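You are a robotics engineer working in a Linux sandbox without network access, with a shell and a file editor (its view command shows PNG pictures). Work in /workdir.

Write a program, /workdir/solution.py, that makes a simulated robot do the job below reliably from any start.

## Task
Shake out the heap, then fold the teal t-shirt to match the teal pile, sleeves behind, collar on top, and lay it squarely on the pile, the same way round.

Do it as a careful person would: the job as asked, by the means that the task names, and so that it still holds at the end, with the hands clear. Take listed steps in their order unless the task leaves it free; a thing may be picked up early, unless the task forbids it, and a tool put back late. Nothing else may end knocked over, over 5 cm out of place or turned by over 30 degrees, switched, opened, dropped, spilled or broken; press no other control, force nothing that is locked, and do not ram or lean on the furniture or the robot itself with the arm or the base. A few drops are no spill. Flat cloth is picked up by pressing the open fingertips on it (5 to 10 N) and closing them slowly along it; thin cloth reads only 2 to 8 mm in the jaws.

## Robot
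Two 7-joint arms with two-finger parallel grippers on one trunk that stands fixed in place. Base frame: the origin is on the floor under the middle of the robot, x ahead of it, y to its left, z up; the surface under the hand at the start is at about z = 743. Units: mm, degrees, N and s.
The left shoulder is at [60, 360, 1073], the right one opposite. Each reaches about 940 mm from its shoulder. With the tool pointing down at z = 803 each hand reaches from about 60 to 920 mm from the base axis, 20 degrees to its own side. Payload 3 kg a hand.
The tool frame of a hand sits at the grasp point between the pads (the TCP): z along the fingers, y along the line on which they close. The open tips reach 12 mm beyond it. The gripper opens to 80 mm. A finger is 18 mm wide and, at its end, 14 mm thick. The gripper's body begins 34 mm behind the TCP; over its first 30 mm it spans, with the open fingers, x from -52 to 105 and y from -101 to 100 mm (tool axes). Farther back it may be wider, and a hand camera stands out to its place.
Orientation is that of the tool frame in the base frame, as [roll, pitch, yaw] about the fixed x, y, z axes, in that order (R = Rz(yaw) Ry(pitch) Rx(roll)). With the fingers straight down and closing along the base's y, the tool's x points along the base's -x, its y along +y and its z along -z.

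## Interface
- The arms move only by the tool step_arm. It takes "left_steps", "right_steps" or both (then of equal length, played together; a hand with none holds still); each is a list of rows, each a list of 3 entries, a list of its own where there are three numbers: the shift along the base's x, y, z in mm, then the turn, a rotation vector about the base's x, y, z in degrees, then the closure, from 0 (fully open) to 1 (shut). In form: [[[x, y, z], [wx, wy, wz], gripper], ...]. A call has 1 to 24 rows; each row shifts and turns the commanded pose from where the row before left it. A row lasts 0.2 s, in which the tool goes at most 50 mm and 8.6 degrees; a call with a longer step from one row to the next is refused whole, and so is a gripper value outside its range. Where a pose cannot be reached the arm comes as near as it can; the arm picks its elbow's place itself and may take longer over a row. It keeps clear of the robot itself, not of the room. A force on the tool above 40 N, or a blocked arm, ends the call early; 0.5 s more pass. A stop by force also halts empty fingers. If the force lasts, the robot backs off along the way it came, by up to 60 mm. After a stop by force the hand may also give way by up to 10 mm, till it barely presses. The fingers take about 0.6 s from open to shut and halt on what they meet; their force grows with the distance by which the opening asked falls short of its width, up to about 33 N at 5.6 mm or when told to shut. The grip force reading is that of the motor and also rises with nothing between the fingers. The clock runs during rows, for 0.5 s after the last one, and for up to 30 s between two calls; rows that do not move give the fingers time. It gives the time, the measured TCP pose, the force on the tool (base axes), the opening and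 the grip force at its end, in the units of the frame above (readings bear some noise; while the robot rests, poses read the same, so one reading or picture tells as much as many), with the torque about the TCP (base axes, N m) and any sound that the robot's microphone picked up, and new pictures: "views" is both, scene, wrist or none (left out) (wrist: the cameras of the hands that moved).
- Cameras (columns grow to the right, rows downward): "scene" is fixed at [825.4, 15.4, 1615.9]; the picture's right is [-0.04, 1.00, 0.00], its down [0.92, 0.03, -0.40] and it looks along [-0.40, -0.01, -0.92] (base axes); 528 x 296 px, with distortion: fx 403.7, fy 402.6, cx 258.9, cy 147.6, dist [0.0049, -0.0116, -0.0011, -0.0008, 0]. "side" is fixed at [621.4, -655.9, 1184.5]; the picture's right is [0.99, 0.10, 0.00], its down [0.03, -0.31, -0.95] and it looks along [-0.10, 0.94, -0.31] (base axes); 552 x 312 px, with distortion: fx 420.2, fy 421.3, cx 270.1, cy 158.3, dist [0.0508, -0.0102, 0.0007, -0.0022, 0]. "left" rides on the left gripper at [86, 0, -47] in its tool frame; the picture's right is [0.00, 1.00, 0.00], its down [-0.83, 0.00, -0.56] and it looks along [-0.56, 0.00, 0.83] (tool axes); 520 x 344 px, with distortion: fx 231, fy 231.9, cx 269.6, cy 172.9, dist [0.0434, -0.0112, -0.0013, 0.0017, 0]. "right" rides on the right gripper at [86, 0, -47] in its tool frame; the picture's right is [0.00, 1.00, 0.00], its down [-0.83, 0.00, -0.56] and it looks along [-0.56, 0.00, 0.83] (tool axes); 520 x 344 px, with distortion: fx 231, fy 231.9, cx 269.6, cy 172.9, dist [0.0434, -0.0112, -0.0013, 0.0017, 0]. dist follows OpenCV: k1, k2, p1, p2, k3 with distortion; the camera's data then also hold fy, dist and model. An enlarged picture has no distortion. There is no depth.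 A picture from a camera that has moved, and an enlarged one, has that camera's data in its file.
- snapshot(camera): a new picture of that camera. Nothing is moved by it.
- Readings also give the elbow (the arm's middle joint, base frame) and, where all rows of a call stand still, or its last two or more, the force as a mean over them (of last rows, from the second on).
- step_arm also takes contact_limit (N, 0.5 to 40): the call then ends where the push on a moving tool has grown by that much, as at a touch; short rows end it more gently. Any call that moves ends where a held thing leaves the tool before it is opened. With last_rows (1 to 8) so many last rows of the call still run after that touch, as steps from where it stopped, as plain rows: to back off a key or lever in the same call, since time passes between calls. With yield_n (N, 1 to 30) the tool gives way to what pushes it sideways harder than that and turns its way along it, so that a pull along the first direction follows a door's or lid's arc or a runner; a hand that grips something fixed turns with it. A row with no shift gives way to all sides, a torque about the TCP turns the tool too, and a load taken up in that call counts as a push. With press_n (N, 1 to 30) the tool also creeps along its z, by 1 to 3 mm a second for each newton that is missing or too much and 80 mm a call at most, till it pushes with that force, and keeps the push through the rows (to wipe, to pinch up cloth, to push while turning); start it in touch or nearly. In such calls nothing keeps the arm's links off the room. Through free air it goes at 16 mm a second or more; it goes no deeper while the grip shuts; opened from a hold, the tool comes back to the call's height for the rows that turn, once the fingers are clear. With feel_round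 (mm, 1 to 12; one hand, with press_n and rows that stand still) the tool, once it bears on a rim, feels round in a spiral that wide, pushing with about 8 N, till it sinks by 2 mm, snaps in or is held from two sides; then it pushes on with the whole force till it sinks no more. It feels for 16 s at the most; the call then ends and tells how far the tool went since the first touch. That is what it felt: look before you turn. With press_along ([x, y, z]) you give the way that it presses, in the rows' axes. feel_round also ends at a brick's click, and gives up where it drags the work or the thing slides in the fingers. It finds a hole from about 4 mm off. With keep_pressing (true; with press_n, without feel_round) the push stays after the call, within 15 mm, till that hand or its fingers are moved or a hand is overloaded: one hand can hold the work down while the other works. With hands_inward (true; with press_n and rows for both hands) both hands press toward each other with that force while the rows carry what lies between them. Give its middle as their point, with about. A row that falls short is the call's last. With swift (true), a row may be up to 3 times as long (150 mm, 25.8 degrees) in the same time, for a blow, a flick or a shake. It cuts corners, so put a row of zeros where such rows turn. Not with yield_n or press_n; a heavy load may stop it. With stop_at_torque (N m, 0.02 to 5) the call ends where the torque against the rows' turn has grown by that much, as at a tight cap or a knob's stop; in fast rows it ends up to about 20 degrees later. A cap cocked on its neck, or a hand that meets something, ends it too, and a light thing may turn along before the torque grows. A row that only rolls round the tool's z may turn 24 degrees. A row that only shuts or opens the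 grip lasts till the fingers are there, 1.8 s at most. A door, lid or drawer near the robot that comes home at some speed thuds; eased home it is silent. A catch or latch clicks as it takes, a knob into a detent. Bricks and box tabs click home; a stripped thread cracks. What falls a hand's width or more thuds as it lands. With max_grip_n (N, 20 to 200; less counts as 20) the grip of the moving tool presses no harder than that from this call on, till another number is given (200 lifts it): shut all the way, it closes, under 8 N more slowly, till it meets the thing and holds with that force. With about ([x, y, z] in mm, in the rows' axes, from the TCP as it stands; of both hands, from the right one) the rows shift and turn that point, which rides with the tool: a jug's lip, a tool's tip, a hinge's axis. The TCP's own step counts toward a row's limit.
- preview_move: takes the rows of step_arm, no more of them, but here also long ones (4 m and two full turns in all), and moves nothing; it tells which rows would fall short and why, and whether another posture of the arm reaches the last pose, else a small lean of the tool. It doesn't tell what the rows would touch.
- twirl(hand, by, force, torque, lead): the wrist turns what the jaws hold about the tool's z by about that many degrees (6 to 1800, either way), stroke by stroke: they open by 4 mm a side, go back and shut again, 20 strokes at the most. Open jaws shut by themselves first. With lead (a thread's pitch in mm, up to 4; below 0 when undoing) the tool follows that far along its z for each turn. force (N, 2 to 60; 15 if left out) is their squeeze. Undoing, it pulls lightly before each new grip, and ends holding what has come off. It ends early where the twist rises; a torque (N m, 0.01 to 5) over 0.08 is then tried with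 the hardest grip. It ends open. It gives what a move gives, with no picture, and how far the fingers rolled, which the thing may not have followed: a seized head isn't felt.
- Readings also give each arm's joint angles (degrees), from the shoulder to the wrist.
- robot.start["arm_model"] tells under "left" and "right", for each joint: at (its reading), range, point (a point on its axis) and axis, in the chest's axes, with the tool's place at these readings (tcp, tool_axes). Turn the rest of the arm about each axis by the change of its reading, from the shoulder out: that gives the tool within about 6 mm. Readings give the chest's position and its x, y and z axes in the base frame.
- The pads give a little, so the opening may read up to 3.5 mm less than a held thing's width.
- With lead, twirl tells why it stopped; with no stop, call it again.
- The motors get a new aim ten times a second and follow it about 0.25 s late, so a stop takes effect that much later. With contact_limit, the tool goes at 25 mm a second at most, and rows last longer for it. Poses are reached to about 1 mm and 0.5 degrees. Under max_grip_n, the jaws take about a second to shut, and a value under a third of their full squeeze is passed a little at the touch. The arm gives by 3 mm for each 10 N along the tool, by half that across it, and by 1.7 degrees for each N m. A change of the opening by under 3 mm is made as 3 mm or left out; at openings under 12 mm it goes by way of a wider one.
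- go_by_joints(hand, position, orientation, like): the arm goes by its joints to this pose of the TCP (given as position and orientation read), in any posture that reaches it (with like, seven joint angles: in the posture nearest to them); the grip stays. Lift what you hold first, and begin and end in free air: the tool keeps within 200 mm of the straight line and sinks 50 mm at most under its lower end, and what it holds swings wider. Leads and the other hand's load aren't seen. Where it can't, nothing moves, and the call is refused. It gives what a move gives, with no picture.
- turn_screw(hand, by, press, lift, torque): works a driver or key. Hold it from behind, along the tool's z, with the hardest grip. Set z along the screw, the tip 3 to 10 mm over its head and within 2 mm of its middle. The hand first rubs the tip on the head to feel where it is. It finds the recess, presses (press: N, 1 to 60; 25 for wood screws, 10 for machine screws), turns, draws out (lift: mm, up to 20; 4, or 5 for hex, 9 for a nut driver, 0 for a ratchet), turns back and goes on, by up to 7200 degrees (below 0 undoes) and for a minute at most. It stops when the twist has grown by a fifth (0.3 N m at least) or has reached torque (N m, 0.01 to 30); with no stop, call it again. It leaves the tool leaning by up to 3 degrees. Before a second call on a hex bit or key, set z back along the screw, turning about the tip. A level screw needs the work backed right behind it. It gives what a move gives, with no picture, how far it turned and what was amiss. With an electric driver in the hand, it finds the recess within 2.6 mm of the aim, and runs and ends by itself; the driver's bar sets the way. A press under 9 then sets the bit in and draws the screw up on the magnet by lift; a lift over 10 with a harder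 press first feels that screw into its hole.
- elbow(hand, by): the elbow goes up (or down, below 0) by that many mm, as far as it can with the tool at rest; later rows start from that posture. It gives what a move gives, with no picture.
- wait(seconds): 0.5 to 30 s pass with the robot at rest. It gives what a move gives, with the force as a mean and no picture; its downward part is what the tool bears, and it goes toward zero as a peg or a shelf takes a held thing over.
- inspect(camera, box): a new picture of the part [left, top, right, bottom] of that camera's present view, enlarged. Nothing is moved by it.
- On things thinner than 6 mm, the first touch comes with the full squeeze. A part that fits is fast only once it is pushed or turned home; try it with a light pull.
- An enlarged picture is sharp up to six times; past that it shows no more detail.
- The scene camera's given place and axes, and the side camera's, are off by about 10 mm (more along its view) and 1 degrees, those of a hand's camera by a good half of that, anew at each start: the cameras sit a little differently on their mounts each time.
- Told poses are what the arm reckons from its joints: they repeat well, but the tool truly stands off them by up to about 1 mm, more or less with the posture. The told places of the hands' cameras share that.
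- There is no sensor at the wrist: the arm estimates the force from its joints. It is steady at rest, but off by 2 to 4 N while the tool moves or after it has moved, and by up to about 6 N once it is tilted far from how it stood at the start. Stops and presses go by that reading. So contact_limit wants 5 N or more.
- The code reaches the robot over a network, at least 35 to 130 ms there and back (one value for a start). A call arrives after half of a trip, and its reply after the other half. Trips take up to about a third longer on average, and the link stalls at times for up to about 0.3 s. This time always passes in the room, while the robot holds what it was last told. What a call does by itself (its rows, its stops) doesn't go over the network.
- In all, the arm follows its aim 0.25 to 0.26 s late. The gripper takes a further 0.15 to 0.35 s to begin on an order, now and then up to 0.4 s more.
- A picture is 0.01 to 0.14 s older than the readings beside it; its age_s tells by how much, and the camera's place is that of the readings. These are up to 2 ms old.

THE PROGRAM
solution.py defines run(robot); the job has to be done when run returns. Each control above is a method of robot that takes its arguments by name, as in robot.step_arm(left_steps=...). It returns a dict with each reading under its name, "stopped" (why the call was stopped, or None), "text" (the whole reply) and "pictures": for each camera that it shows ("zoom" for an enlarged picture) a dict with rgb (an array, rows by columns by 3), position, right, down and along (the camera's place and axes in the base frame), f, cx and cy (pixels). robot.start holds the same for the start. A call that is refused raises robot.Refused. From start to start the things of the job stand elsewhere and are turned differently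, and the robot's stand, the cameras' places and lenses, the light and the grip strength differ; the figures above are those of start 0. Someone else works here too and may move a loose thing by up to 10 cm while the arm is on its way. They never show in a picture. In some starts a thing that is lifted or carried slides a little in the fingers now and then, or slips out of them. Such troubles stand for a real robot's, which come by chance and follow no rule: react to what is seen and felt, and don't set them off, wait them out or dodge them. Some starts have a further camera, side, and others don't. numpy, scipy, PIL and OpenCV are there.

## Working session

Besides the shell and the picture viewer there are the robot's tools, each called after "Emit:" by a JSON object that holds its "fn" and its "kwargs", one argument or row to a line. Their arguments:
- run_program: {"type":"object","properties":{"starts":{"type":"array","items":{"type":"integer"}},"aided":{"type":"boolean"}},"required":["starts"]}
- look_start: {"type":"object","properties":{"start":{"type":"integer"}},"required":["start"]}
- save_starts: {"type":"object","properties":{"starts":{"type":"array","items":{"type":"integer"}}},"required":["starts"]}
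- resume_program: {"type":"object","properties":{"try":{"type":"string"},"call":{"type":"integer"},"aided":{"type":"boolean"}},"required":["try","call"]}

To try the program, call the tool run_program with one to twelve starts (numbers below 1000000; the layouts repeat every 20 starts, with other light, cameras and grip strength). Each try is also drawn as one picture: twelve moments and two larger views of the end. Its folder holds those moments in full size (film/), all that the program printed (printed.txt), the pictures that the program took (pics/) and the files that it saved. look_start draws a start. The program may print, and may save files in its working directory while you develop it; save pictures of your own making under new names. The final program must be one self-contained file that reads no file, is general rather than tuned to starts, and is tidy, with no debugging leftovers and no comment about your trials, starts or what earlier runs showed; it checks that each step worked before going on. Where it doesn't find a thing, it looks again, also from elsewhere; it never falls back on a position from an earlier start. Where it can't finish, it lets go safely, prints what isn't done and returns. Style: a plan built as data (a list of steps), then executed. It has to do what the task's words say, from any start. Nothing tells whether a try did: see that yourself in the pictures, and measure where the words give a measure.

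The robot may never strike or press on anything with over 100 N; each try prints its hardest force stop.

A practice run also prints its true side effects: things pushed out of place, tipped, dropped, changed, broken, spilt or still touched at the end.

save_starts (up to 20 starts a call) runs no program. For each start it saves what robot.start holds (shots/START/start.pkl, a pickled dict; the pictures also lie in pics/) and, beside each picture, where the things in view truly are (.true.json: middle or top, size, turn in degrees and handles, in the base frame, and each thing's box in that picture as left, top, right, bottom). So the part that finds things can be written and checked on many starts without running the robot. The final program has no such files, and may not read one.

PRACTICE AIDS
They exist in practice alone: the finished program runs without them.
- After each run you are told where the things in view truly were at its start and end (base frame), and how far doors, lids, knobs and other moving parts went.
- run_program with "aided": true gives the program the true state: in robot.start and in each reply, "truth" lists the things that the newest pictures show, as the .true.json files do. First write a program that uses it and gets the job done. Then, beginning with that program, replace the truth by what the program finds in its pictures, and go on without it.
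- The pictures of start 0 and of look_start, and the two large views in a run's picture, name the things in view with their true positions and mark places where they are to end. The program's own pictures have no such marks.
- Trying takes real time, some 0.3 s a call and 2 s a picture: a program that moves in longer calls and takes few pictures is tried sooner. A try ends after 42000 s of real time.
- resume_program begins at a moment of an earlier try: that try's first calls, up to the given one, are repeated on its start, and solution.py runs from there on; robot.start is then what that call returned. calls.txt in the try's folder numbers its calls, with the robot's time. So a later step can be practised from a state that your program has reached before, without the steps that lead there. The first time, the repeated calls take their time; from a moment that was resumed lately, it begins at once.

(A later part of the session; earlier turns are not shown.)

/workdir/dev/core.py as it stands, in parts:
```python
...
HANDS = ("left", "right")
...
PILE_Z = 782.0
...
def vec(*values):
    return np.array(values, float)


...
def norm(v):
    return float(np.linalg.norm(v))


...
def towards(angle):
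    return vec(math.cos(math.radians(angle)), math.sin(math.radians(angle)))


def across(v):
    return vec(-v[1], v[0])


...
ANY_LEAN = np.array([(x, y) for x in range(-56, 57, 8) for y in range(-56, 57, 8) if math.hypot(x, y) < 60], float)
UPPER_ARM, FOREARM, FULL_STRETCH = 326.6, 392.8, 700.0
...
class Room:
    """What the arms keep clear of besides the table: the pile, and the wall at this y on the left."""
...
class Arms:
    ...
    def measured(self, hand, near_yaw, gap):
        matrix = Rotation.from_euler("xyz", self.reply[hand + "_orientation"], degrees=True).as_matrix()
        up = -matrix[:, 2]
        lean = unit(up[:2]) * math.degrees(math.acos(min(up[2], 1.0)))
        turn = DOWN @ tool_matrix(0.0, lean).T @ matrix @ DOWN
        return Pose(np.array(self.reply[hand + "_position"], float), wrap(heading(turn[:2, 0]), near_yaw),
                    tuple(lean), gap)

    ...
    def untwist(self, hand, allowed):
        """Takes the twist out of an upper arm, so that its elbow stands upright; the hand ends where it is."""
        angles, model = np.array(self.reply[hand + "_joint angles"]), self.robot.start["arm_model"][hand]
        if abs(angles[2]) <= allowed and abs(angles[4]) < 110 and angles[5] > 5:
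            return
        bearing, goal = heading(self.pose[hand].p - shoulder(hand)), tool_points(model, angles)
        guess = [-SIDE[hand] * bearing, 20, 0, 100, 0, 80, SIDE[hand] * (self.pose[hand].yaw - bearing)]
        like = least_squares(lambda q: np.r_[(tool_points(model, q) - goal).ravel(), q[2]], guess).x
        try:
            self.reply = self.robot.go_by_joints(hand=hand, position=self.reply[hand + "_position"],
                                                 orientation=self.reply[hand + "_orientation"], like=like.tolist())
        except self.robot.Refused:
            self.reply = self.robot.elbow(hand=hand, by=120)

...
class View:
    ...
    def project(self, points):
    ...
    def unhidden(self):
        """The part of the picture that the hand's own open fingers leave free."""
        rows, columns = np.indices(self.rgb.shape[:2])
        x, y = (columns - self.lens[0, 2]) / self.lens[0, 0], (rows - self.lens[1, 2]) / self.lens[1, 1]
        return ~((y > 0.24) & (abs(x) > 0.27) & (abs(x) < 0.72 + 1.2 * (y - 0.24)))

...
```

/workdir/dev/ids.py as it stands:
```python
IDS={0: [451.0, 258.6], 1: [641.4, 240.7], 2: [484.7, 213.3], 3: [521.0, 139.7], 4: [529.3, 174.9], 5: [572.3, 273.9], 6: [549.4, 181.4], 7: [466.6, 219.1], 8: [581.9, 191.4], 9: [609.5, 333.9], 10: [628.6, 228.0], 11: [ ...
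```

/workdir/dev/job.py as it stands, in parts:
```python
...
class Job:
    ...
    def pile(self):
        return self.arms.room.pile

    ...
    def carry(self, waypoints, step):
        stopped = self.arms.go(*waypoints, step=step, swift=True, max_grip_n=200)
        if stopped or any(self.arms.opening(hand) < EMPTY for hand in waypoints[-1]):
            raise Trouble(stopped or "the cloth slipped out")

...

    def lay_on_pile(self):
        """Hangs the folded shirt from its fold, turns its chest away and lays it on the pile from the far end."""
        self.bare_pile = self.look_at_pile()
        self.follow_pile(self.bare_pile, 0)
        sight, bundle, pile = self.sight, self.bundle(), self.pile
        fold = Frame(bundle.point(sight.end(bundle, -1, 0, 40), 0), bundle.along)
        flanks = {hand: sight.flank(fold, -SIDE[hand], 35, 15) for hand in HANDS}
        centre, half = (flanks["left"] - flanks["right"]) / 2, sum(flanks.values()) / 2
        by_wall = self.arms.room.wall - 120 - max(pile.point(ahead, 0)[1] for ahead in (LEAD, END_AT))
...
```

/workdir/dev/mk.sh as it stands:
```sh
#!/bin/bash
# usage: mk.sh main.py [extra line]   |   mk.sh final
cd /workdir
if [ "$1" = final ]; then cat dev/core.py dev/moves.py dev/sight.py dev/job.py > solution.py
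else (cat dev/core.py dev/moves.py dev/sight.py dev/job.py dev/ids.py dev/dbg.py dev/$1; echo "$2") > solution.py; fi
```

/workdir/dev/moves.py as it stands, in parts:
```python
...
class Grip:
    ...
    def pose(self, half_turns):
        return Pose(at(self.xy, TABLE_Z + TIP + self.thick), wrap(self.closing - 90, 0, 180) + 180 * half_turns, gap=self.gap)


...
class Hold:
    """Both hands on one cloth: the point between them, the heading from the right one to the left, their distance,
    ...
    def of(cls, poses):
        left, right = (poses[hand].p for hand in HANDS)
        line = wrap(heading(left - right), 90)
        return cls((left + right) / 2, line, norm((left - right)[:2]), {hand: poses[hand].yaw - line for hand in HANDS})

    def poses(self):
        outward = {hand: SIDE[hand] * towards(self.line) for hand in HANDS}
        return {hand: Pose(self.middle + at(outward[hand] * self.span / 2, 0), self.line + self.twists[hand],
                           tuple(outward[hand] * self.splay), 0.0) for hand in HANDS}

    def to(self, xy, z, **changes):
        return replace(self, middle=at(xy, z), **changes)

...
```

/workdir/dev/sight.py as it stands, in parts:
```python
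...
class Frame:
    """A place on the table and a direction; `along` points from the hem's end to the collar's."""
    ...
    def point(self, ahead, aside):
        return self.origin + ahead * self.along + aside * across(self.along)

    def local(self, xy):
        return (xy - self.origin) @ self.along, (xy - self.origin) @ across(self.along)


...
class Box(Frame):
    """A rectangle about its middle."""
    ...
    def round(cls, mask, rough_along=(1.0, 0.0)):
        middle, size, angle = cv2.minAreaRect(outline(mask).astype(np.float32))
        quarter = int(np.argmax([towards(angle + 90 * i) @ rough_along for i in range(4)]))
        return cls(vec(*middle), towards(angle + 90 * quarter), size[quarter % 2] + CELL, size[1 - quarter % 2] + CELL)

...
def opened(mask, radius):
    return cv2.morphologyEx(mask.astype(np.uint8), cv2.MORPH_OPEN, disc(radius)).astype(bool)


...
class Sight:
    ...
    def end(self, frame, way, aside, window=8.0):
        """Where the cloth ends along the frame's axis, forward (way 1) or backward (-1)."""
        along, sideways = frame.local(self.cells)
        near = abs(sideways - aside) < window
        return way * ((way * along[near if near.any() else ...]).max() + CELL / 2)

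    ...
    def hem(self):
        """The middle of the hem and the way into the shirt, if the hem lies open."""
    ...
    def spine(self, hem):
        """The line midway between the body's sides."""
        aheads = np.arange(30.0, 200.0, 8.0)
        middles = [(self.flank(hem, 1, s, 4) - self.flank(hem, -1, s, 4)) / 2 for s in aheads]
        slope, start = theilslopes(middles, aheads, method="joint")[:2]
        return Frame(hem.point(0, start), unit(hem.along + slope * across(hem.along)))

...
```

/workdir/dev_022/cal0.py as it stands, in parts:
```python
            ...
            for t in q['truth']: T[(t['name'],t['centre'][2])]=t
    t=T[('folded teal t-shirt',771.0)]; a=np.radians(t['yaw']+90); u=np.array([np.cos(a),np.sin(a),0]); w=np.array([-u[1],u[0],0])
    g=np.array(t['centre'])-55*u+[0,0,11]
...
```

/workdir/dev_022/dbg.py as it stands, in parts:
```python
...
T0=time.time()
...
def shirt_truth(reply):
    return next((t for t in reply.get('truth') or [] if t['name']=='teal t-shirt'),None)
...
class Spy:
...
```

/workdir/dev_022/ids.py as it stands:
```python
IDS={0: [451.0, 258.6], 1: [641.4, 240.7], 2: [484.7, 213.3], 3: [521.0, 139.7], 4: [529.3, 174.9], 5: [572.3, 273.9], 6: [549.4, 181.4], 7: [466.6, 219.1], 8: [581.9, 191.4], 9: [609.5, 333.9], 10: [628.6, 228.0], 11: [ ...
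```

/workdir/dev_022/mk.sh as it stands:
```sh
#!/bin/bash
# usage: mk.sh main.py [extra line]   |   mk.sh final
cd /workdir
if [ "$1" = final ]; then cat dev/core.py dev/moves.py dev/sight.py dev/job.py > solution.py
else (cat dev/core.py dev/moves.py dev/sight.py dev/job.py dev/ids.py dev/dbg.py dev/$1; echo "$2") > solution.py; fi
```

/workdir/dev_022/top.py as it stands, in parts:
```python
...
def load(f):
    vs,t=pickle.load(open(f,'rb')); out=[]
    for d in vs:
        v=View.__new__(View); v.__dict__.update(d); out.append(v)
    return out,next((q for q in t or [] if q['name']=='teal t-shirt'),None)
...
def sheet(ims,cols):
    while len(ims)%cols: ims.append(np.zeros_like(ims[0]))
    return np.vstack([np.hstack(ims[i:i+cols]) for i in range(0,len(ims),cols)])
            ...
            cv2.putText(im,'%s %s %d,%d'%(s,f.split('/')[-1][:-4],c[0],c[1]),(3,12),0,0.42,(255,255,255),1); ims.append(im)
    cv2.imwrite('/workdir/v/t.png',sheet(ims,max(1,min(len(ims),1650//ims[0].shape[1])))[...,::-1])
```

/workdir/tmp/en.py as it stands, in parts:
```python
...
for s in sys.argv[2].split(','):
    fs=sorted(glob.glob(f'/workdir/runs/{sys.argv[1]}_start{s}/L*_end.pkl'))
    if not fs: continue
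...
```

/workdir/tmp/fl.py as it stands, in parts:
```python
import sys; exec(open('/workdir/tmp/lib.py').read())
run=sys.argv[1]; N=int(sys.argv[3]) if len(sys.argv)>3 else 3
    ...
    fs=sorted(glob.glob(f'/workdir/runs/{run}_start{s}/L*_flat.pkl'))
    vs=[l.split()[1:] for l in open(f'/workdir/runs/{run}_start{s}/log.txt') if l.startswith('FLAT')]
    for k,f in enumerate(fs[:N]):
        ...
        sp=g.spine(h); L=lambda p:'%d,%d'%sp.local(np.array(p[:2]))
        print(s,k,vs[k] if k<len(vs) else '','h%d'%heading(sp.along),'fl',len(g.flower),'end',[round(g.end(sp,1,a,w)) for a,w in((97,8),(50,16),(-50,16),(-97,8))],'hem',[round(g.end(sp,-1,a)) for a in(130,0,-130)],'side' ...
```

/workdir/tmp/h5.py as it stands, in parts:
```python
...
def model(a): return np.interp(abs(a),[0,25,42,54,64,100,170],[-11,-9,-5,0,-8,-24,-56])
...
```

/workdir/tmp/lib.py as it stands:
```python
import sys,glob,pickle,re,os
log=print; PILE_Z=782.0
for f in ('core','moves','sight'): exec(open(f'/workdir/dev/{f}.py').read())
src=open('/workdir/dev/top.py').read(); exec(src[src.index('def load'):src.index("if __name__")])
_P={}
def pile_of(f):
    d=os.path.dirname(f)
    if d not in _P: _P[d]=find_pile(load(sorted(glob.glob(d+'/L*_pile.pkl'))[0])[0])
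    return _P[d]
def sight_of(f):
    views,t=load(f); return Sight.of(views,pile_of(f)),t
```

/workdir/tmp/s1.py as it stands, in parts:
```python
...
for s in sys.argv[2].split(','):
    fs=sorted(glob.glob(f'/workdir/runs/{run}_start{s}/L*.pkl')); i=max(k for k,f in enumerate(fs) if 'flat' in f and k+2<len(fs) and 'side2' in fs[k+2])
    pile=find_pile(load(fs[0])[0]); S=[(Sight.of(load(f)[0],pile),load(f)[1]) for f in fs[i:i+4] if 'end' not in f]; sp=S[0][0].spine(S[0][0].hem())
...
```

```bash
cd /workdir; cat > tmp/tb.py <<'E'
"""transfer table"""
import sys; exec(open('/workdir/tmp/lib.py').read())
for d in sorted(sum((glob.glob(f'/workdir/runs/{r}_start*') for r in sys.argv[1].split(',')),[])):
    fs=sorted(glob.glob(d+'/L*.pkl')); ends=[k for k,f in enumerate(fs) if f.endswith('_end.pkl')]
    if not ends: continue
    L=open(d+'/log.txt').read().split('\n'); k=ends[0]
    hf=[f for f in fs[:k] if 'half' in f][-1]; g,t=sight_of(hf)
    T=pickle.load(open([f for f in fs[:k] if 'pile' in f][-1],'rb'))[1]; p=max([q for q in T if q['name'].startswith('folded teal')],key=lambda q:q['centre'][2]); P=Frame(np.array(p['centre'][:2]),towards(p['yaw']+90))
    b=Box.round(opened(g.mask,20),np.array(t['neck'][:2])-t['centre'][:2]); e=g.end(b,-1,0,40)
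    cs=sorted(b.local(np.array(c[:2]))[0] for c in t['corners'])
    i1=next(i for i,l in enumerate(L) if l.startswith('LOOK') and ' end ' in l); i0=max(i for i,l in enumerate(L[:i1]) if l.startswith('VAR')); rows=[]
    for i in range(i0,i1):
        m=re.match(r'\[(\d+) .*?\] (\S+) n(\d+).*?\| l (\[.*?\]) F(\[.*?\]) o(\S+)/.*?\| r (\[.*?\]) F(\[.*?\]) o(\S+)/',L[i])
        if m:
            Tt=next((x for x in L[i+1:i+4] if x.strip().startswith('T ')),None); N=np.array(eval(Tt.strip()[2:Tt.strip().index(' open')])[4]) if Tt else None
            rows.append((m[2],(np.array(eval(m[4]))+eval(m[7]))/2,N,m[6],m[9]))
    nip=[r for r in rows if 'nip' in r[0]][-1]; car=[r for r in rows if r[0].endswith('lay_on_pile') and r[2] is not None]
    te=load(fs[k])[1]; ce=sorted(P.local(np.array(c[:2]))[0] for c in te['corners']); sd=sorted(P.local(np.array(c[:2]))[1] for c in te['corners'])
    endp=P.local(car[-1][1][:2])[0]; Nf=P.local(np.array(te['neck'][:2]))
    print(d[-11:].replace('start',''),L[i0][4:],'| L%d N-e%d true e%+d top%d grip%d'%(g.end(b,1,0,70)-e,b.local(np.array(t['neck'][:2]))[0]-e,np.mean(cs[:2])-e,t['top_z'],b.local(nip[1][:2])[0]-e),'jaw',car[0][3],car[0][4],'depth',[int(r[1][2]-r[2][2]) for r in car[:-1] if r[1][2]>1000][-2:],'| end%d N-end%d near%+d'%(endp,Nf[0]-endp,np.mean(ce[:2])-endp),'| N%d,%d'%Nf,'ends',np.round(ce).astype(int).tolist(),'sides',np.round(sd).astype(int).tolist(),'top',int(te['top_z']))
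E
python3 tmp/tb.py 023,024
```

```text
023_20 72 24 24 | L222 N-e214 true e+9 top799 grip17 jaw 7.4 6.0 depth [242, 227] | end-97 N-end184 near-35 | N87,-9 ends [-135, -131, 81, 87] sides [-84, -73, 80, 93] top 828
023_23 58 0 12 | L225 N-e217 true e+10 top793 grip21 jaw 7.8 6.9 depth [220, 218] | end-87 N-end170 near-21 | N82,-25 ends [-119, -101, 71, 94] sides [-99, -69, 73, 82] top 832
023_24 58 24 16 | L216 N-e198 true e+5 top792 grip17 jaw 8.2 8.0 depth [237, 233] | end-87 N-end193 near-23 | N106,-47 ends [-114, -108, 90, 90] sides [-83, -80, 56, 83] top 832
023_26 45 12 16 | L210 N-e201 true e+8 top784 grip16 jaw 6.1 6.1 depth [212, 209] | end-86 N-end178 near-24 | N91,-16 ends [-112, -110, 86, 88] sides [-85, -73, 74, 79] top 826
023_29 72 24 24 | L227 N-e215 true e+4 top790 grip18 jaw 7.0 6.7 depth [245, 239] | end-104 N-end196 near-38 | N92,-16 ends [-147, -139, 66, 85] sides [-76, -73, 87, 109] top 828
023_35 45 12 16 | L212 N-e196 true e+1 top791 grip15 jaw 7.8 6.7 depth [203, 200] | end-105 N-end157 near-34 | N52,-2 ends [-145, -135, 49, 49] sides [-75, -73, 73, 78] top 836
023_36 45 12 16 | L213 N-e201 true e+1 top787 grip13 jaw 7.0 5.7 depth [212, 213] | end-84 N-end172 near-23 | N87,-17 ends [-111, -107, 90, 91] sides [-93, -72, 71, 79] top 825
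023_39 58 24 16 | L223 N-e205 true e+4 top795 grip18 jaw 6.1 6.3 depth [234, 228] | end-84 N-end197 near-33 | N113,-9 ends [-121, -115, 94, 103] sides [-74, -59, 70, 95] top 831
024_41 68 72 196 92 32 | L206 N-e198 true e+3 top787 grip15 jaw 6.8 6.5 depth [212, 209] | end-85 N-end170 near-22 | N84,9 ends [-111, -106, 87, 95] sides [-74, -74, 83, 95] top 824
024_44 60 62 206 92 38 | L212 N-e192 true e+1 top786 grip18 jaw 8.1 6.8 depth [202, 201] | end-85 N-end170 near-24 | N85,-1 ends [-110, -109, 87, 92] sides [-83, -81, 69, 78] top 824
024_49 68 72 196 92 32 | L214 N-e191 true e+1 top789 grip17 jaw 7.7 7.0 depth [195, 192] | end-96 N-end152 near-31 | N55,14 ends [-136, -120, 58, 59] sides [-76, -63, 72, 93] top 832
```

```bash
cd /workdir; sed -n '176,190p' runs/024_start49/calls.txt | cut -c1-150; grep -h ROOM runs/024_start49/log.txt;  grep -A3 '^\[1\(79\|8[0-3]\) ' runs/024_start49/log.txt | grep -v '^--' | cut -c1-220; cat dev/mock.py; cat tmp/m2.py; cat tmp/ed.py
```

```text
176 286.4 s step_arm
177 287.5 s wait
178 290.5 s step_arm
179 293.2 s step_arm
180 293.3 s snapshot
181 295.7 s step_arm
182 295.8 s snapshot
183 298.3 s step_arm
184 298.4 s snapshot
185 304.2 s step_arm
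186 306.1 s step_arm
187 308.1 s step_arm
188 308.2 s snapshot
189 308.3 s snapshot
190 308.4 s inspect
ROOM Room(pile=Box(origin=array([654.50762939, 376.371521  ]), along=array([ 0.9943889 , -0.10578619]), length=220.59628295898438, width=186.40623474121094), wall=574.0)
[179  4570s  293.2] attempt/lay_on_pile n6 c0.0 swift max_grip_n | l [616, -23, 1031.0] F[-0.3, -0.3, 0.1] o7.3/15 E[229, 269, 1337] | r [603, -155, 1030.6] F[0.3, -2.0, -2.3] o6.6/22 E[168, -326, 1379] 
      J [[25, 21, 9, 97, 9, 56, -68], [15, 6, 3, 119, 14, 51, -74]]
      T [[607, -25, 842], [591, -147, 825], [606, -117, 935], [616, -52, 954], [619, -86, 835]] open 0.09 top 1045.0
      POSE [(-96, [1.0, 12.0], [4.0, -402.0]), (84, [-1.0, -12.0], [6.0, -534.0])]
[181  4648s  295.7] attempt/lay_on_pile n9 c0.0 swift max_grip_n | l [699, 441, 1033.4] F[-0.1, -0.9, 2.1] o7.3/16 E[245, 388, 1341] | r [688, 311, 1032.0] F[0.0, -5.2, -3.5] o6.3/22 E[280, -132, 1154] 
      J [[-7, 20, -4, 96, 14, 67, -113], [45, 61, 3, 49, -4, 22, -35]]
      T [[701, 437, 846], [695, 344, 834], [705, 360, 946], [703, 413, 957], [727, 379, 840]] open 0.09 top 1048.0
      POSE [(-96, [1.0, 12.0], [38.0, 69.0]), (84, [-33.0, -36.0], [41.0, -62.0])]
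[183  4727s  298.3] attempt/lay_on_pile n9 c0.2 swift max_grip_n | l [564, 452, 813.9] F[0.6, -0.1, 3.5] o7.3/16 E[253, 383, 1336] | r [554, 319, 814.2] F[1.7, -1.2, -1.1] o6.3/22 E[282, -126, 1127] 
      J [[-4, 22, -6, 133, 13, 27, -118], [42, 66, 16, 61, 6, 31, -42]]
      T [[711, 441, 789], [708, 343, 795], [624, 365, 806], [619, 427, 800], [710, 383, 787]] open 0.19 top 831.0
      POSE [(-96, [1.0, 4.0], [-98.0, 65.0]), (84, [-1.0, -28.0], [-94.0, -67.0])]
"""Kinematic stand-in without cloth: checks rows, reach and clearances."""
import pickle,numpy as np,sys,runpy
from scipy.spatial.transform import Rotation as Rot
class Refused(Exception): pass
class Mock:
    Refused=Refused
    def __init__(s,start,G,pics):
        s.start=pickle.load(open(f'/workdir/shots/{start}/start.pkl','rb')); s.G=G; s.pics=pics; s.n=0
        s.r={k:v for k,v in s.start.items() if k!='pictures'}
        s.start['truth']=pics(0,'left')[1]
    def step_arm(s,**kw):
        G=s.G; r=s.r=dict(s.r); n=len(kw.get('left_steps') or kw.get('right_steps')); assert 1<=n<=24
        k=3 if kw.get('swift') else 1; worst=[1e9,0,1e9]
        for i in range(n):
            for h in ('left','right'):
                if h+'_steps' not in kw: continue
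                d,w,g=kw[h+'_steps'][i]; assert np.linalg.norm(d)<=50*k and np.linalg.norm(w)<=8.6*k and 0<=g<=1
                r[h+'_position']=(np.array(r[h+'_position'])+d).round(2).tolist()
                r[h+'_orientation']=(Rot.from_rotvec(w,degrees=True)*Rot.from_euler('xyz',r[h+'_orientation'],degrees=True)).as_euler('xyz',degrees=True).tolist()
                r[h+'_opening']=max(80*(1-g),3)
        r['time_s']+=0.2*n+0.65; r['stopped']=None
        return r
    def snapshot(s,camera):
        p,t=s.pics(s.n//2,camera); s.n+=1
        return dict(s.r,pictures={camera:p},truth=t)
    def go_by_joints(s,**kw): return s.r
    def elbow(s,**kw): return s.r
    def preview_move(s,**kw): return 0
    def inspect(s,**kw): return s.r
    def wait(s,seconds): s.r=dict(s.r,time_s=s.r['time_s']+seconds); return s.r
"""kinematic dry run of all stages for all piles"""
import sys,os,time; sys.path.insert(0,'/workdir/dev'); os.chdir('/workdir/tmp')
from mock import *
import importlib.util
sp=importlib.util.spec_from_file_location('sol','/workdir/solution.py'); m=importlib.util.module_from_spec(sp); sys.modules['sol']=m; sp.loader.exec_module(m); G=vars(m); globals().update(G)
P={0:(617,334,25),1:(609,280,-5),2:(647,292,24),3:(591,284,-9),4:(643,288,0),5:(659,283,-3),6:(620,288,-13),7:(635,302,14),8:(618,276,21),9:(655,375,-6),10:(633,301,4),11:(634,294,-5),12:(597,290,-26),13:(613,334,-20),14:(637,336,-22),15:(645,332,15),16:(597,308,-13),17:(620,356,-11),18:(590,361,4),19:(605,318,23)}
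G['DRY']=True; out=[]
G['log']=lambda *a:out.append(' '.join(map(str,a)))
if len(sys.argv)>3: exec(sys.argv[3],G)
sym=lambda half:half+[(a,-b) for a,b in half[::-1]]
flat=sym([(0,157),(250,155),(240,190),(330,225),(400,97),(420,54)])
for s in map(int,sys.argv[1].split(',')):
  for sg in (1,-1):
    r=Mock(1,G,lambda i,h:(None,None)); job=Job(r); x,y,h=P[s]; job.arms.room=Room(Box(vec(x,y)-6*towards(h),towards(h),219,184),570 if s in(0,9,13,17) else 520)
    job.arms.untwist=lambda *a:None; job.arms.force=lambda h:vec(0,0,7); job.look=lambda:job.arms.go(LOOKS[0],step=100,swift=True); job.look_at_pile=lambda:[]; job.follow_pile=lambda *a:None
    e=job.pile.extent_in_y()[0]-4; Hy=np.clip(e-425,-280,-262) if sg>0 else min(e-65,105)
    job.spine=Frame(vec(500,Hy-15*sg),towards(90*sg)); out.clear(); job.look()
    try:
        if 'f' in sys.argv[2]:
            job.sight=FakeSight(job.spine,flat); job.fold_side(1); job.fold_side(-1)
        if 'h' in sys.argv[2]:
            job.sight=FakeSight(job.spine,sym([(-10,82),(400,92),(420,54)])); job.fold_in_half()
        if 'e' in sys.argv[2]:
            G['STEP'][0]='end'; job.sight=FakeSight(job.spine,sym([(180,90),(400,92),(420,54)])); job.lay_on_pile(); G['STEP'][0]=''
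        if 'g' in sys.argv[2]:
            job.sight=None; job.fetch()
    except Trouble as t: out.append('TROUBLE %s'%t)
    import re
    print(s,sg,' | '.join(re.sub(r'\.0\b|trouble |POSE| ','',o.strip()) if 'v' in sys.argv[2] else o.split()[1] for o in out if o.startswith(('trouble','TROUBLE')) or 'v' in sys.argv[2] and 'POSE' in o))
def sub(f,pairs):
    s=open('/workdir/'+f).read()
    for a,b in pairs:
        assert s.count(a)==1,(f,a,s.count(a)); s=s.replace(a,b)
    open('/workdir/'+f,'w').write(s)
```

```bash
cd /workdir; python3 - <<'E'
import pickle
m=pickle.load(open('shots/9/start.pkl','rb'))['arm_model']
open('dev/model.py','w').write('MODEL=%r\n'%m)
print(len(repr(m)), m==pickle.load(open('shots/18/start.pkl','rb'))['arm_model'])
E
cat > dev/r1.py <<'E'
exec(open('/workdir/dev/model.py').read()) if False else None
def run(robot):
    global FULL_STRETCH,ANY_LEAN
    robot.start.setdefault('arm_model',MODEL); print(list(robot.start))
    job=Job(Spy(robot,20000)); arms=job.arms
    arms.room=Room(Box(vec(654.5,376.4),towards(-6.07),220.6,186.4),574.0); pile=job.pile
    arms.pose={h:arms.measured(h,y,0.0) for h,y in zip(HANDS,(-96,84))}
    hold=replace(Hold.of(arms.pose),splay=12); TP=Frame(vec(655,375),towards(-6))
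    P=lambda a,z,s=3:hold.to(pile.point(a,s),PILE_Z+z).poses()
    def tell(tag):
        t=shirt_truth(arms.reply); m=Hold.of(arms.pose).middle
        print(tag,'hand %d,%d,%d'%(*TP.local(m[:2]),m[2]-PILE_Z),'N %d,%d,%d'%(*TP.local(np.array(t['neck'][:2])),t['neck'][2]-PILE_Z),'H',[np.round(TP.local(np.array(c[:2]))).astype(int).tolist() for c in t['own_corners'][:2]],np.round(arms.pose['right'].lean).tolist(),'%.0fs'%(time.time()-T0))
    def trial(name,way,wait=1.0):
        job.carry([P(*way[0])],70); job.carry([P(*way[0])]*int(wait*5),70); tell(name+' start')
        job.carry([P(*w) for w in way[1:]],149); tell(name+' landed')
        job.carry([P(20,150),P(20,235)],70)
    job.carry([P(-30,245)],70)
    for name,way in TRIALS: trial(name,way)
TRIALS=[('static',[(50,230),(50,205),(50,178),(25,140),(0,110),(-30,70)]),
        ('swing80',[(-30,235),(10,230),(50,220),(50,178),(25,140),(0,110),(-30,70)]),
        ('swing120',[(-70,235),(-10,230),(50,220),(50,178),(25,140),(0,110),(-30,70)]),
        ('swing80early',[(-30,235),(10,222),(50,195),(45,165),(20,135),(0,110),(-30,70)]),
        ('swing80 1row',[(-30,235),(50,222),(50,195),(45,165),(20,135),(0,110),(-30,70)])]
E
sed -i 1d dev/r1.py; sed -i 's#dev/ids.py#dev/ids.py dev/model.py#' dev/mk.sh; bash dev/mk.sh r1.py
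```

```text
1440 False
```

Emit:
{"fn": "resume_program", "kwargs": {
  "try": "024_start49",
  "call": 179,
  "aided": true
}}

```text
start 49: the program ran to its end; ended at 333 s after 21 calls; force stops 0; side effects: tee is still touched; picture: runs/025_start49/film.png
truly, at the start (base frame, mm): teal t-shirt middle [667.0, 4.0, 775.0], its own corners (two of the hem, then the upper outer ends) [[746.0, 9.0, 744.0], [674.0, -1.0, 744.0], [618.0, 102.0, 744.0], [722.0, -73.0, 744.0]], the middle of its top edge [583.0, 25.0, 748.0], 20% lying open; folded teal t-shirt middle [655.0, 375.0, 771.0], turned -96.0 degrees; folded teal t-shirt middle [665.0, 372.0, 750.0], turned -99.0 degrees; gift tray middle [592.0, -528.0, 755.0], turned -90.0 degrees
truly, at the end (base frame, mm): teal t-shirt middle [676.0, 385.0, 930.0], its own corners (two of the hem, then the upper outer ends) [[684.0, 443.0, 832.0], [674.0, 345.0, 822.0], [663.0, 373.0, 896.0], [672.0, 420.0, 931.0]], the middle of its top edge [711.0, 382.0, 821.0], 10% lying open; folded teal t-shirt middle [655.0, 375.0, 771.0], turned -96.0 degrees; folded teal t-shirt middle [665.0, 372.0, 750.0], turned -99.0 degrees; wicker basket middle [945.0, 392.0, 785.0], turned -90.0 degrees
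['stopped', 'text', 'time_s', 'left_position', 'left_orientation', 'left_force', 'left_moment', 'left_opening', 'left_gripper_force', 'left_joint angles', 'left_elbow', 'right_position', 'right_orientation', 'right_force', 'right_moment', 'right_opening', 'right_gripper_force', 'right_joint angles', 'right_elbow', "left joints allow a turn about the tool's z of", "right joints allow a turn about the tool's z of", 'chest position', 'chest axes', 'truth', 'pictures', 'arm_model']
static start hand 49,4,229 N 73,4,36 H [[46, 66], [50, -29]] [-33.0, -36.0] 2960s
static landed hand -30,4,70 N 64,7,1 H [[48, 65], [51, -26]] [-17.0, -28.0] 3009s
swing80 start hand -30,4,235 N -9,15,39 H [[-30, 74], [-36, -30]] [-17.0, -28.0] 3130s
swing80 landed hand -30,4,70 N 81,9,1 H [[62, 70], [63, -33]] [-17.0, -28.0] 3176s
swing120 start hand -70,4,235 N -68,16,37 H [[-92, 75], [-93, -29]] [-9.0, -28.0] 3268s
swing120 landed hand -30,4,70 N 116,20,-4 H [[88, 72], [101, -26]] [-17.0, -28.0] 3318s
swing80early start hand -30,4,234 N -9,16,36 H [[-31, 76], [-36, -28]] [-17.0, -28.0] 3419s
swing80early landed hand -30,4,70 N 62,4,1 H [[41, 68], [38, -26]] [-17.0, -28.0] 3466s
swing80 1row start hand -30,4,235 N -5,16,37 H [[-29, 74], [-38, -35]] [-17.0, -28.0] 3572s
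swing80 1row landed hand -30,4,70 N 99,11,1 H [[54, 65], [69, -33]] [-17.0, -28.0] 3649s
```

```bash
cd /workdir; python3 dev/top.py 024 41,44,49,58 'side|half' 1.25 '(170,255)' ; cat > tmp/sf.py <<'E'
"""side folds in the spine's frame: sf.py run starts [res]"""
import sys; exec(open('/workdir/tmp/lib.py').read())
run=sys.argv[1]; ims=[]; res=float(sys.argv[3]) if len(sys.argv)>3 else 1.3
for s in sys.argv[2].split(','):
    fs=sorted(glob.glob(f'/workdir/runs/{run}_start{s}/L*.pkl')); i=max(k for k,f in enumerate(fs) if 'flat' in f and k+2<len(fs) and 'side2' in fs[k+2])
    g,t=sight_of(fs[i]); sp=g.spine(g.hem())
    for f in fs[i:i+4]:
        views,t=load(f); a=np.arange(450,-40,-res); b=np.arange(*((240,-240) if 'flat' in f else (120,-240) if 'side1' in f else (120,-120)),-res)
        P=np.dstack([sp.origin+a[:,None,None]*sp.along+b[None,:,None]*across(sp.along),np.full((len(a),len(b)),752.)]); acc=0; W=0
        for v in views:
            px=v.project(P).astype(np.float32); ok=cv2.remap(v.unhidden().astype(np.float32),px[...,0],px[...,1],1)>0.99
            d=P-v.place; r=np.linalg.norm(d,axis=-1); w=ok*(-d[...,2]/r)**8/(r/400)**16; acc=acc+w[...,None]*cv2.remap(v.rgb,px[...,0],px[...,1],2); W=W+w
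        im=np.ascontiguousarray((255*(acc/np.maximum(W,1e-30)[...,None]/255)**0.75).astype(np.uint8))
        for q,n in zip(t['own_corners']+[t['neck']],['H1','H2','S1','S2','N']):
            A,B=sp.local(np.array(q[:2])); p=(int((b[0]-B)/res),int((450-A)/res)); cv2.circle(im,p,2,(255,0,0),-1); cv2.putText(im,n,p,0,0.35,(255,255,0),1)
        cv2.putText(im,s,(3,12),0,0.42,(255,255,255),1); ims.append(im)
rows=[np.hstack(ims[i:i+4]) for i in range(0,len(ims),4)]
cv2.imwrite('/workdir/v/t.png',sheet(rows,max(1,min(len(rows),1700//rows[0].shape[1])))[...,::-1])
E
python3 tmp/sf.py 024 41,44,49,58 1.6
```

```text
(no output)
```

View /workdir/v/t.png

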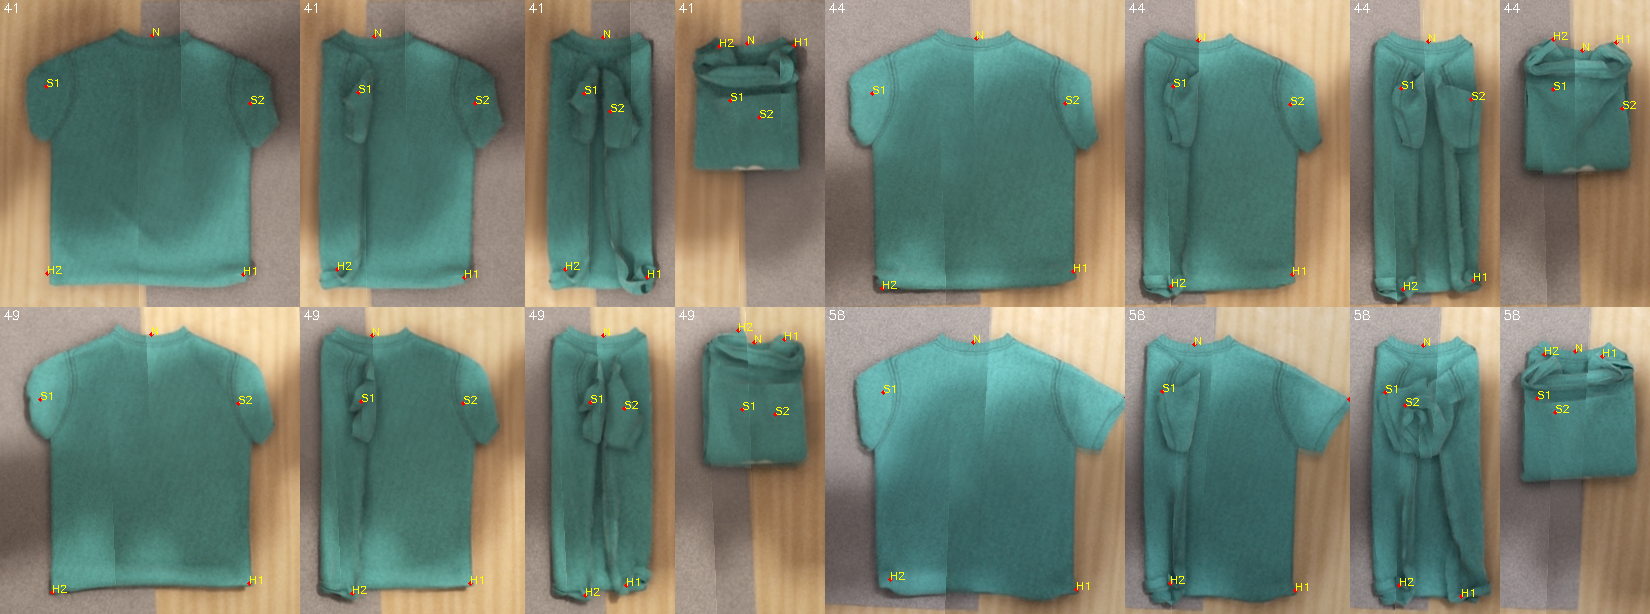

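```bash
cd /workdir; ls runs/024_start41/film runs/024_start41/pics | tail -30; python3 - <<'E'
import cv2,glob,numpy as np
for s in (41,44,49):
    f=sorted(glob.glob(f'/workdir/runs/024_start{s}/film/*'))
    print(s,[ (x.split('/')[-1],cv2.imread(x).shape) for x in f[-3:]])
E
```

```text
190_scene.json
190_scene.png
191_left.json
191_left.png
191_right.json
191_right.png
191_scene.json
191_scene.png
192_left.json
192_left.png
193_right.json
193_right.png
194_zoom.json
194_zoom.png
195_left.json
195_left.png
195_right.json
195_right.png
195_scene.json
195_scene.png
196_left.json
196_left.png
197_left.json
197_left.png
197_right.json
197_right.png
197_scene.json
197_scene.png
198_left.json
198_left.png
41 [('09_313s.png', (400, 640, 3)), ('10_329s.png', (400, 640, 3)), ('11_331s.png', (400, 640, 3))]
44 [('09_294s.png', (400, 640, 3)), ('10_305s.png', (400, 640, 3)), ('11_307s.png', (400, 640, 3))]
49 [('09_290s.png', (400, 640, 3)), ('10_308s.png', (400, 640, 3)), ('11_311s.png', (400, 640, 3))]
```

View /workdir/runs/024_start41/film.png

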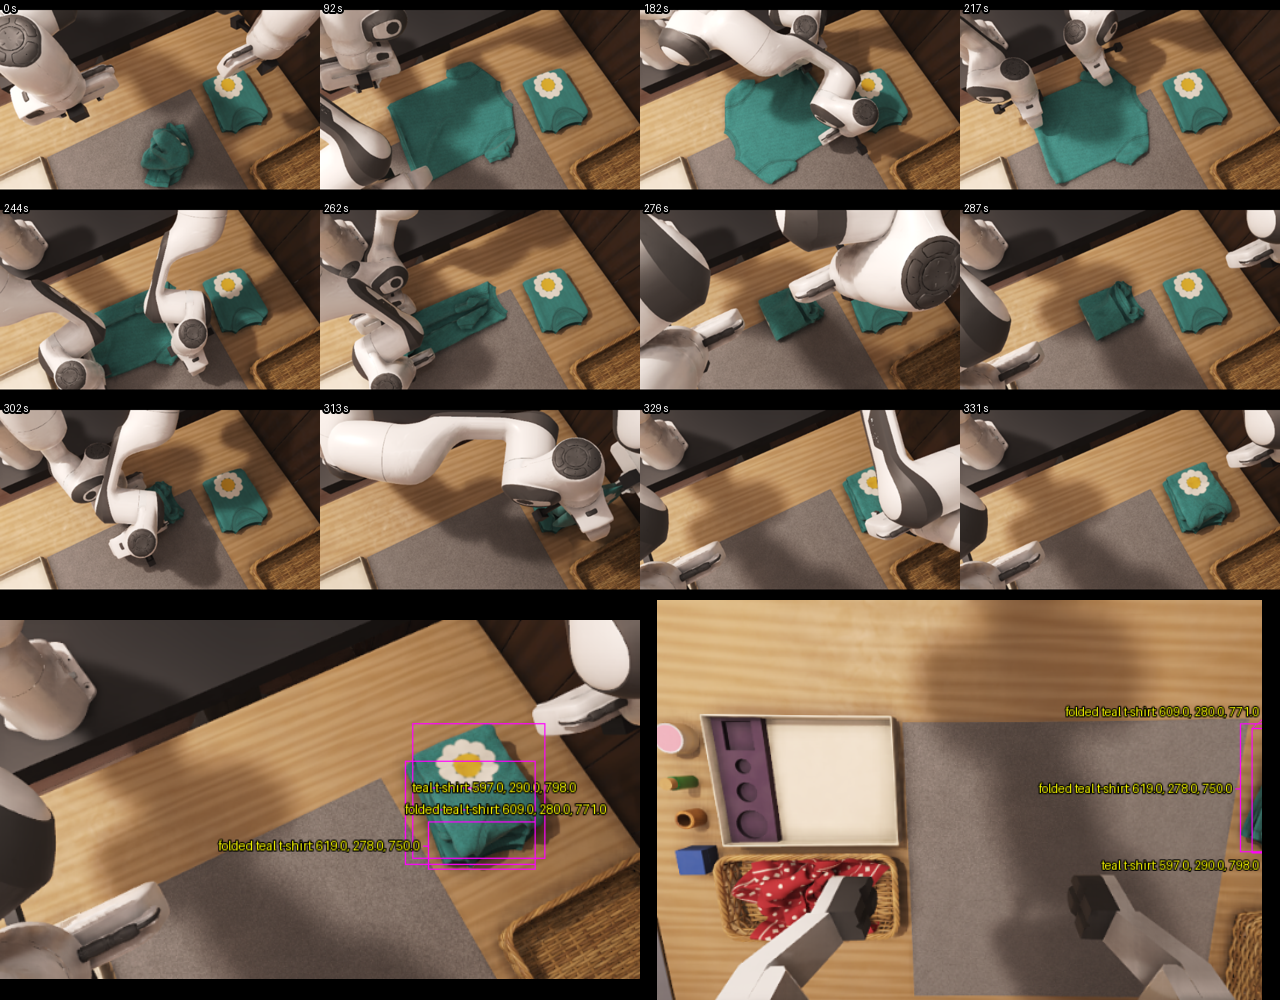

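```bash
cd /workdir; python3 - <<'E'
import cv2,glob,numpy as np
ims=[]
for r,s in (('024',41),('024',44),('024',49),('023',26),('023',36),('023',39),('023',20),('023',23)):
    im=cv2.imread(sorted(glob.glob(f'/workdir/runs/{r}_start{s}/film/*'))[-1]); b=im.astype(float); teal=(b[...,1]-b[...,2])/(b[...,1]+b[...,2]+20)>0.15
    y,x=np.argwhere(teal).mean(0).astype(int); c=cv2.copyMakeBorder(im,100,100,100,100,0)[y+15:y+185,x+15:x+185]
    c=(255*(cv2.resize(c,None,fx=2.3,fy=2.3,interpolation=cv2.INTER_CUBIC)/255)**0.7).astype(np.uint8); cv2.putText(c,str(s),(3,14),0,0.5,(255,255,255)); ims.append(c)
cv2.imwrite('v/t.png',np.vstack([np.hstack(ims[:4]),np.hstack(ims[4:])]))
E
```

```text
(no output)
```

View /workdir/v/t.png

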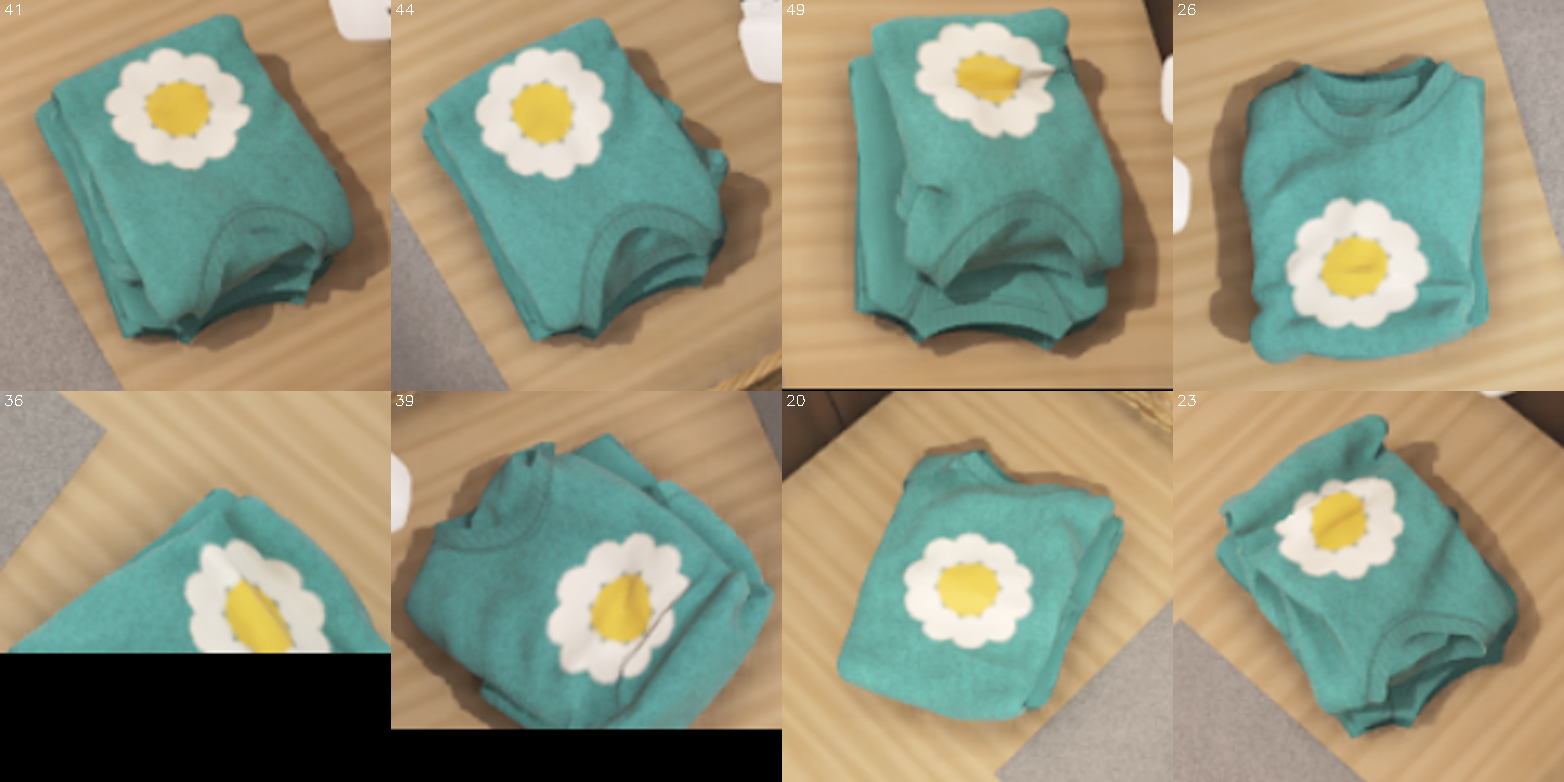

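```bash
cd /workdir; for d in runs/024_start{41,44,49,58} runs/023_start{20,23,26,36,39}; do echo -n "${d#runs/}: "; grep '^LOOK' $d/log.txt | grep -v pile | python3 -c "
import sys,re
print(' '.join('%s:%d/%d'%(l.split()[2],float(re.search(r\"top_z': ([\d.]+)\",l)[1])-743,eval(re.search(r\"centre': (\[.*?\])\",l)[1])[2]-743) for l in sys.stdin if 'top_z' in l))"; done; grep -n 'fold/\|/fold\|let_go\|STEP' runs/024_start41/log.txt | sed -n '/side1/,/half/p' | cut -c1-170 | tail -14; ls runs/024_start41/pics | grep -c side;  ls runs/024_start44/pics | grep -c side; ls runs/024_start49/pics | grep -c side
```

```text
024_start41: survey:111/32 op:33/5 flat:30/4 flat:32/4 flat:28/4 flat:31/4 side1:34/5 side2:44/8 half:44/14 end:81/55
024_start44: survey:111/32 op:30/5 flat:35/4 flat:30/3 flat:25/4 flat:28/3 side1:34/5 side2:37/7 half:43/13 end:81/54
024_start49: survey:111/32 op:30/5 flat:37/4 flat:33/4 flat:28/4 flat:31/3 side1:35/5 side2:36/8 half:46/14 end:89/56
024_start58: survey:117/35 op:43/7 op:24/4 flat:23/3 flat:29/4 flat:31/4 flat:25/3 flat:29/3 side1:31/4 side2:34/7 half:45/14 op:80/29
023_start20: survey:111/32 op:32/4 flat:37/6 side1:43/8 side2:46/10 half:56/15 end:85/55
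023_start23: survey:111/32 op:40/6 flat:32/4 side1:42/6 side2:47/8 half:50/14 end:89/56
023_start26: survey:111/32 op:32/5 flat:31/3 side1:33/5 side2:35/7 half:41/13 end:83/54
023_start36: survey:111/32 op:25/4 flat:28/3 side1:37/5 side2:35/8 half:44/14 end:82/54
023_start39: survey:111/32 op:36/5 flat:38/4 side1:36/5 side2:36/8 half:52/14 end:88/55
333:STEP side1 True 3676
335:[135  3682s  238.6] fold/pinch n5 c1.1 swift | l [672, 24, 959.3] F[0.5, -2.0, -1.9] o32.0/0 E[271, 248, 1295] | r [633, -275, 960.2] F[1.6, 0.0, 1.6] o32.0/0 E[210, 
350:[140  3889s  246.7] fold_side/fold n6 c0.0 swift max_grip_n | l [522, 26, 768.7] F[-0.9, -0.2, 0.4] o3.6/22 E[265, 226, 1288] | r [541, -274, 766.4] F[3.4, 0.5, 4.6] 
353:[141  3934s  248.3] fold/let_go n2 c0.0 max_grip_n | l [522, 26, 803.1] F[-1.3, -0.4, 0.8] o31.7/0 E[251, 237, 1308] | r [541, -274, 799.6] F[1.8, 1.7, 1.5] o31.7/0 E
356:[142  3957s  249.6] fold/let_go n2 c0.0 swift | l [522, 26, 920.4] F[-0.1, -0.5, -0.7] o31.7/0 E[198, 271, 1355] | r [540, -274, 918.9] F[1.0, 0.8, 1.6] o31.7/0 E[179
366:STEP side2 True 3979
368:[149  3987s  258.0] fold/pinch n5 c1.4 swift | l [429, -284, 960.6] F[0.2, -0.3, -0.6] o40.0/0 E[125, 127, 1292] | r [579, -290, 960.3] F[0.3, 2.2, 0.9] o40.0/0 E[254
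383:[154  4176s  267.4] fold_in_half/fold n6 c0.4 swift max_grip_n | l [430, -128, 881.6] F[0.9, -2.1, -2.9] o5.0/18 E[71, 123, 1297] | r [576, -131, 886.5] F[-0.2, 1.4, 
8
8
8
```

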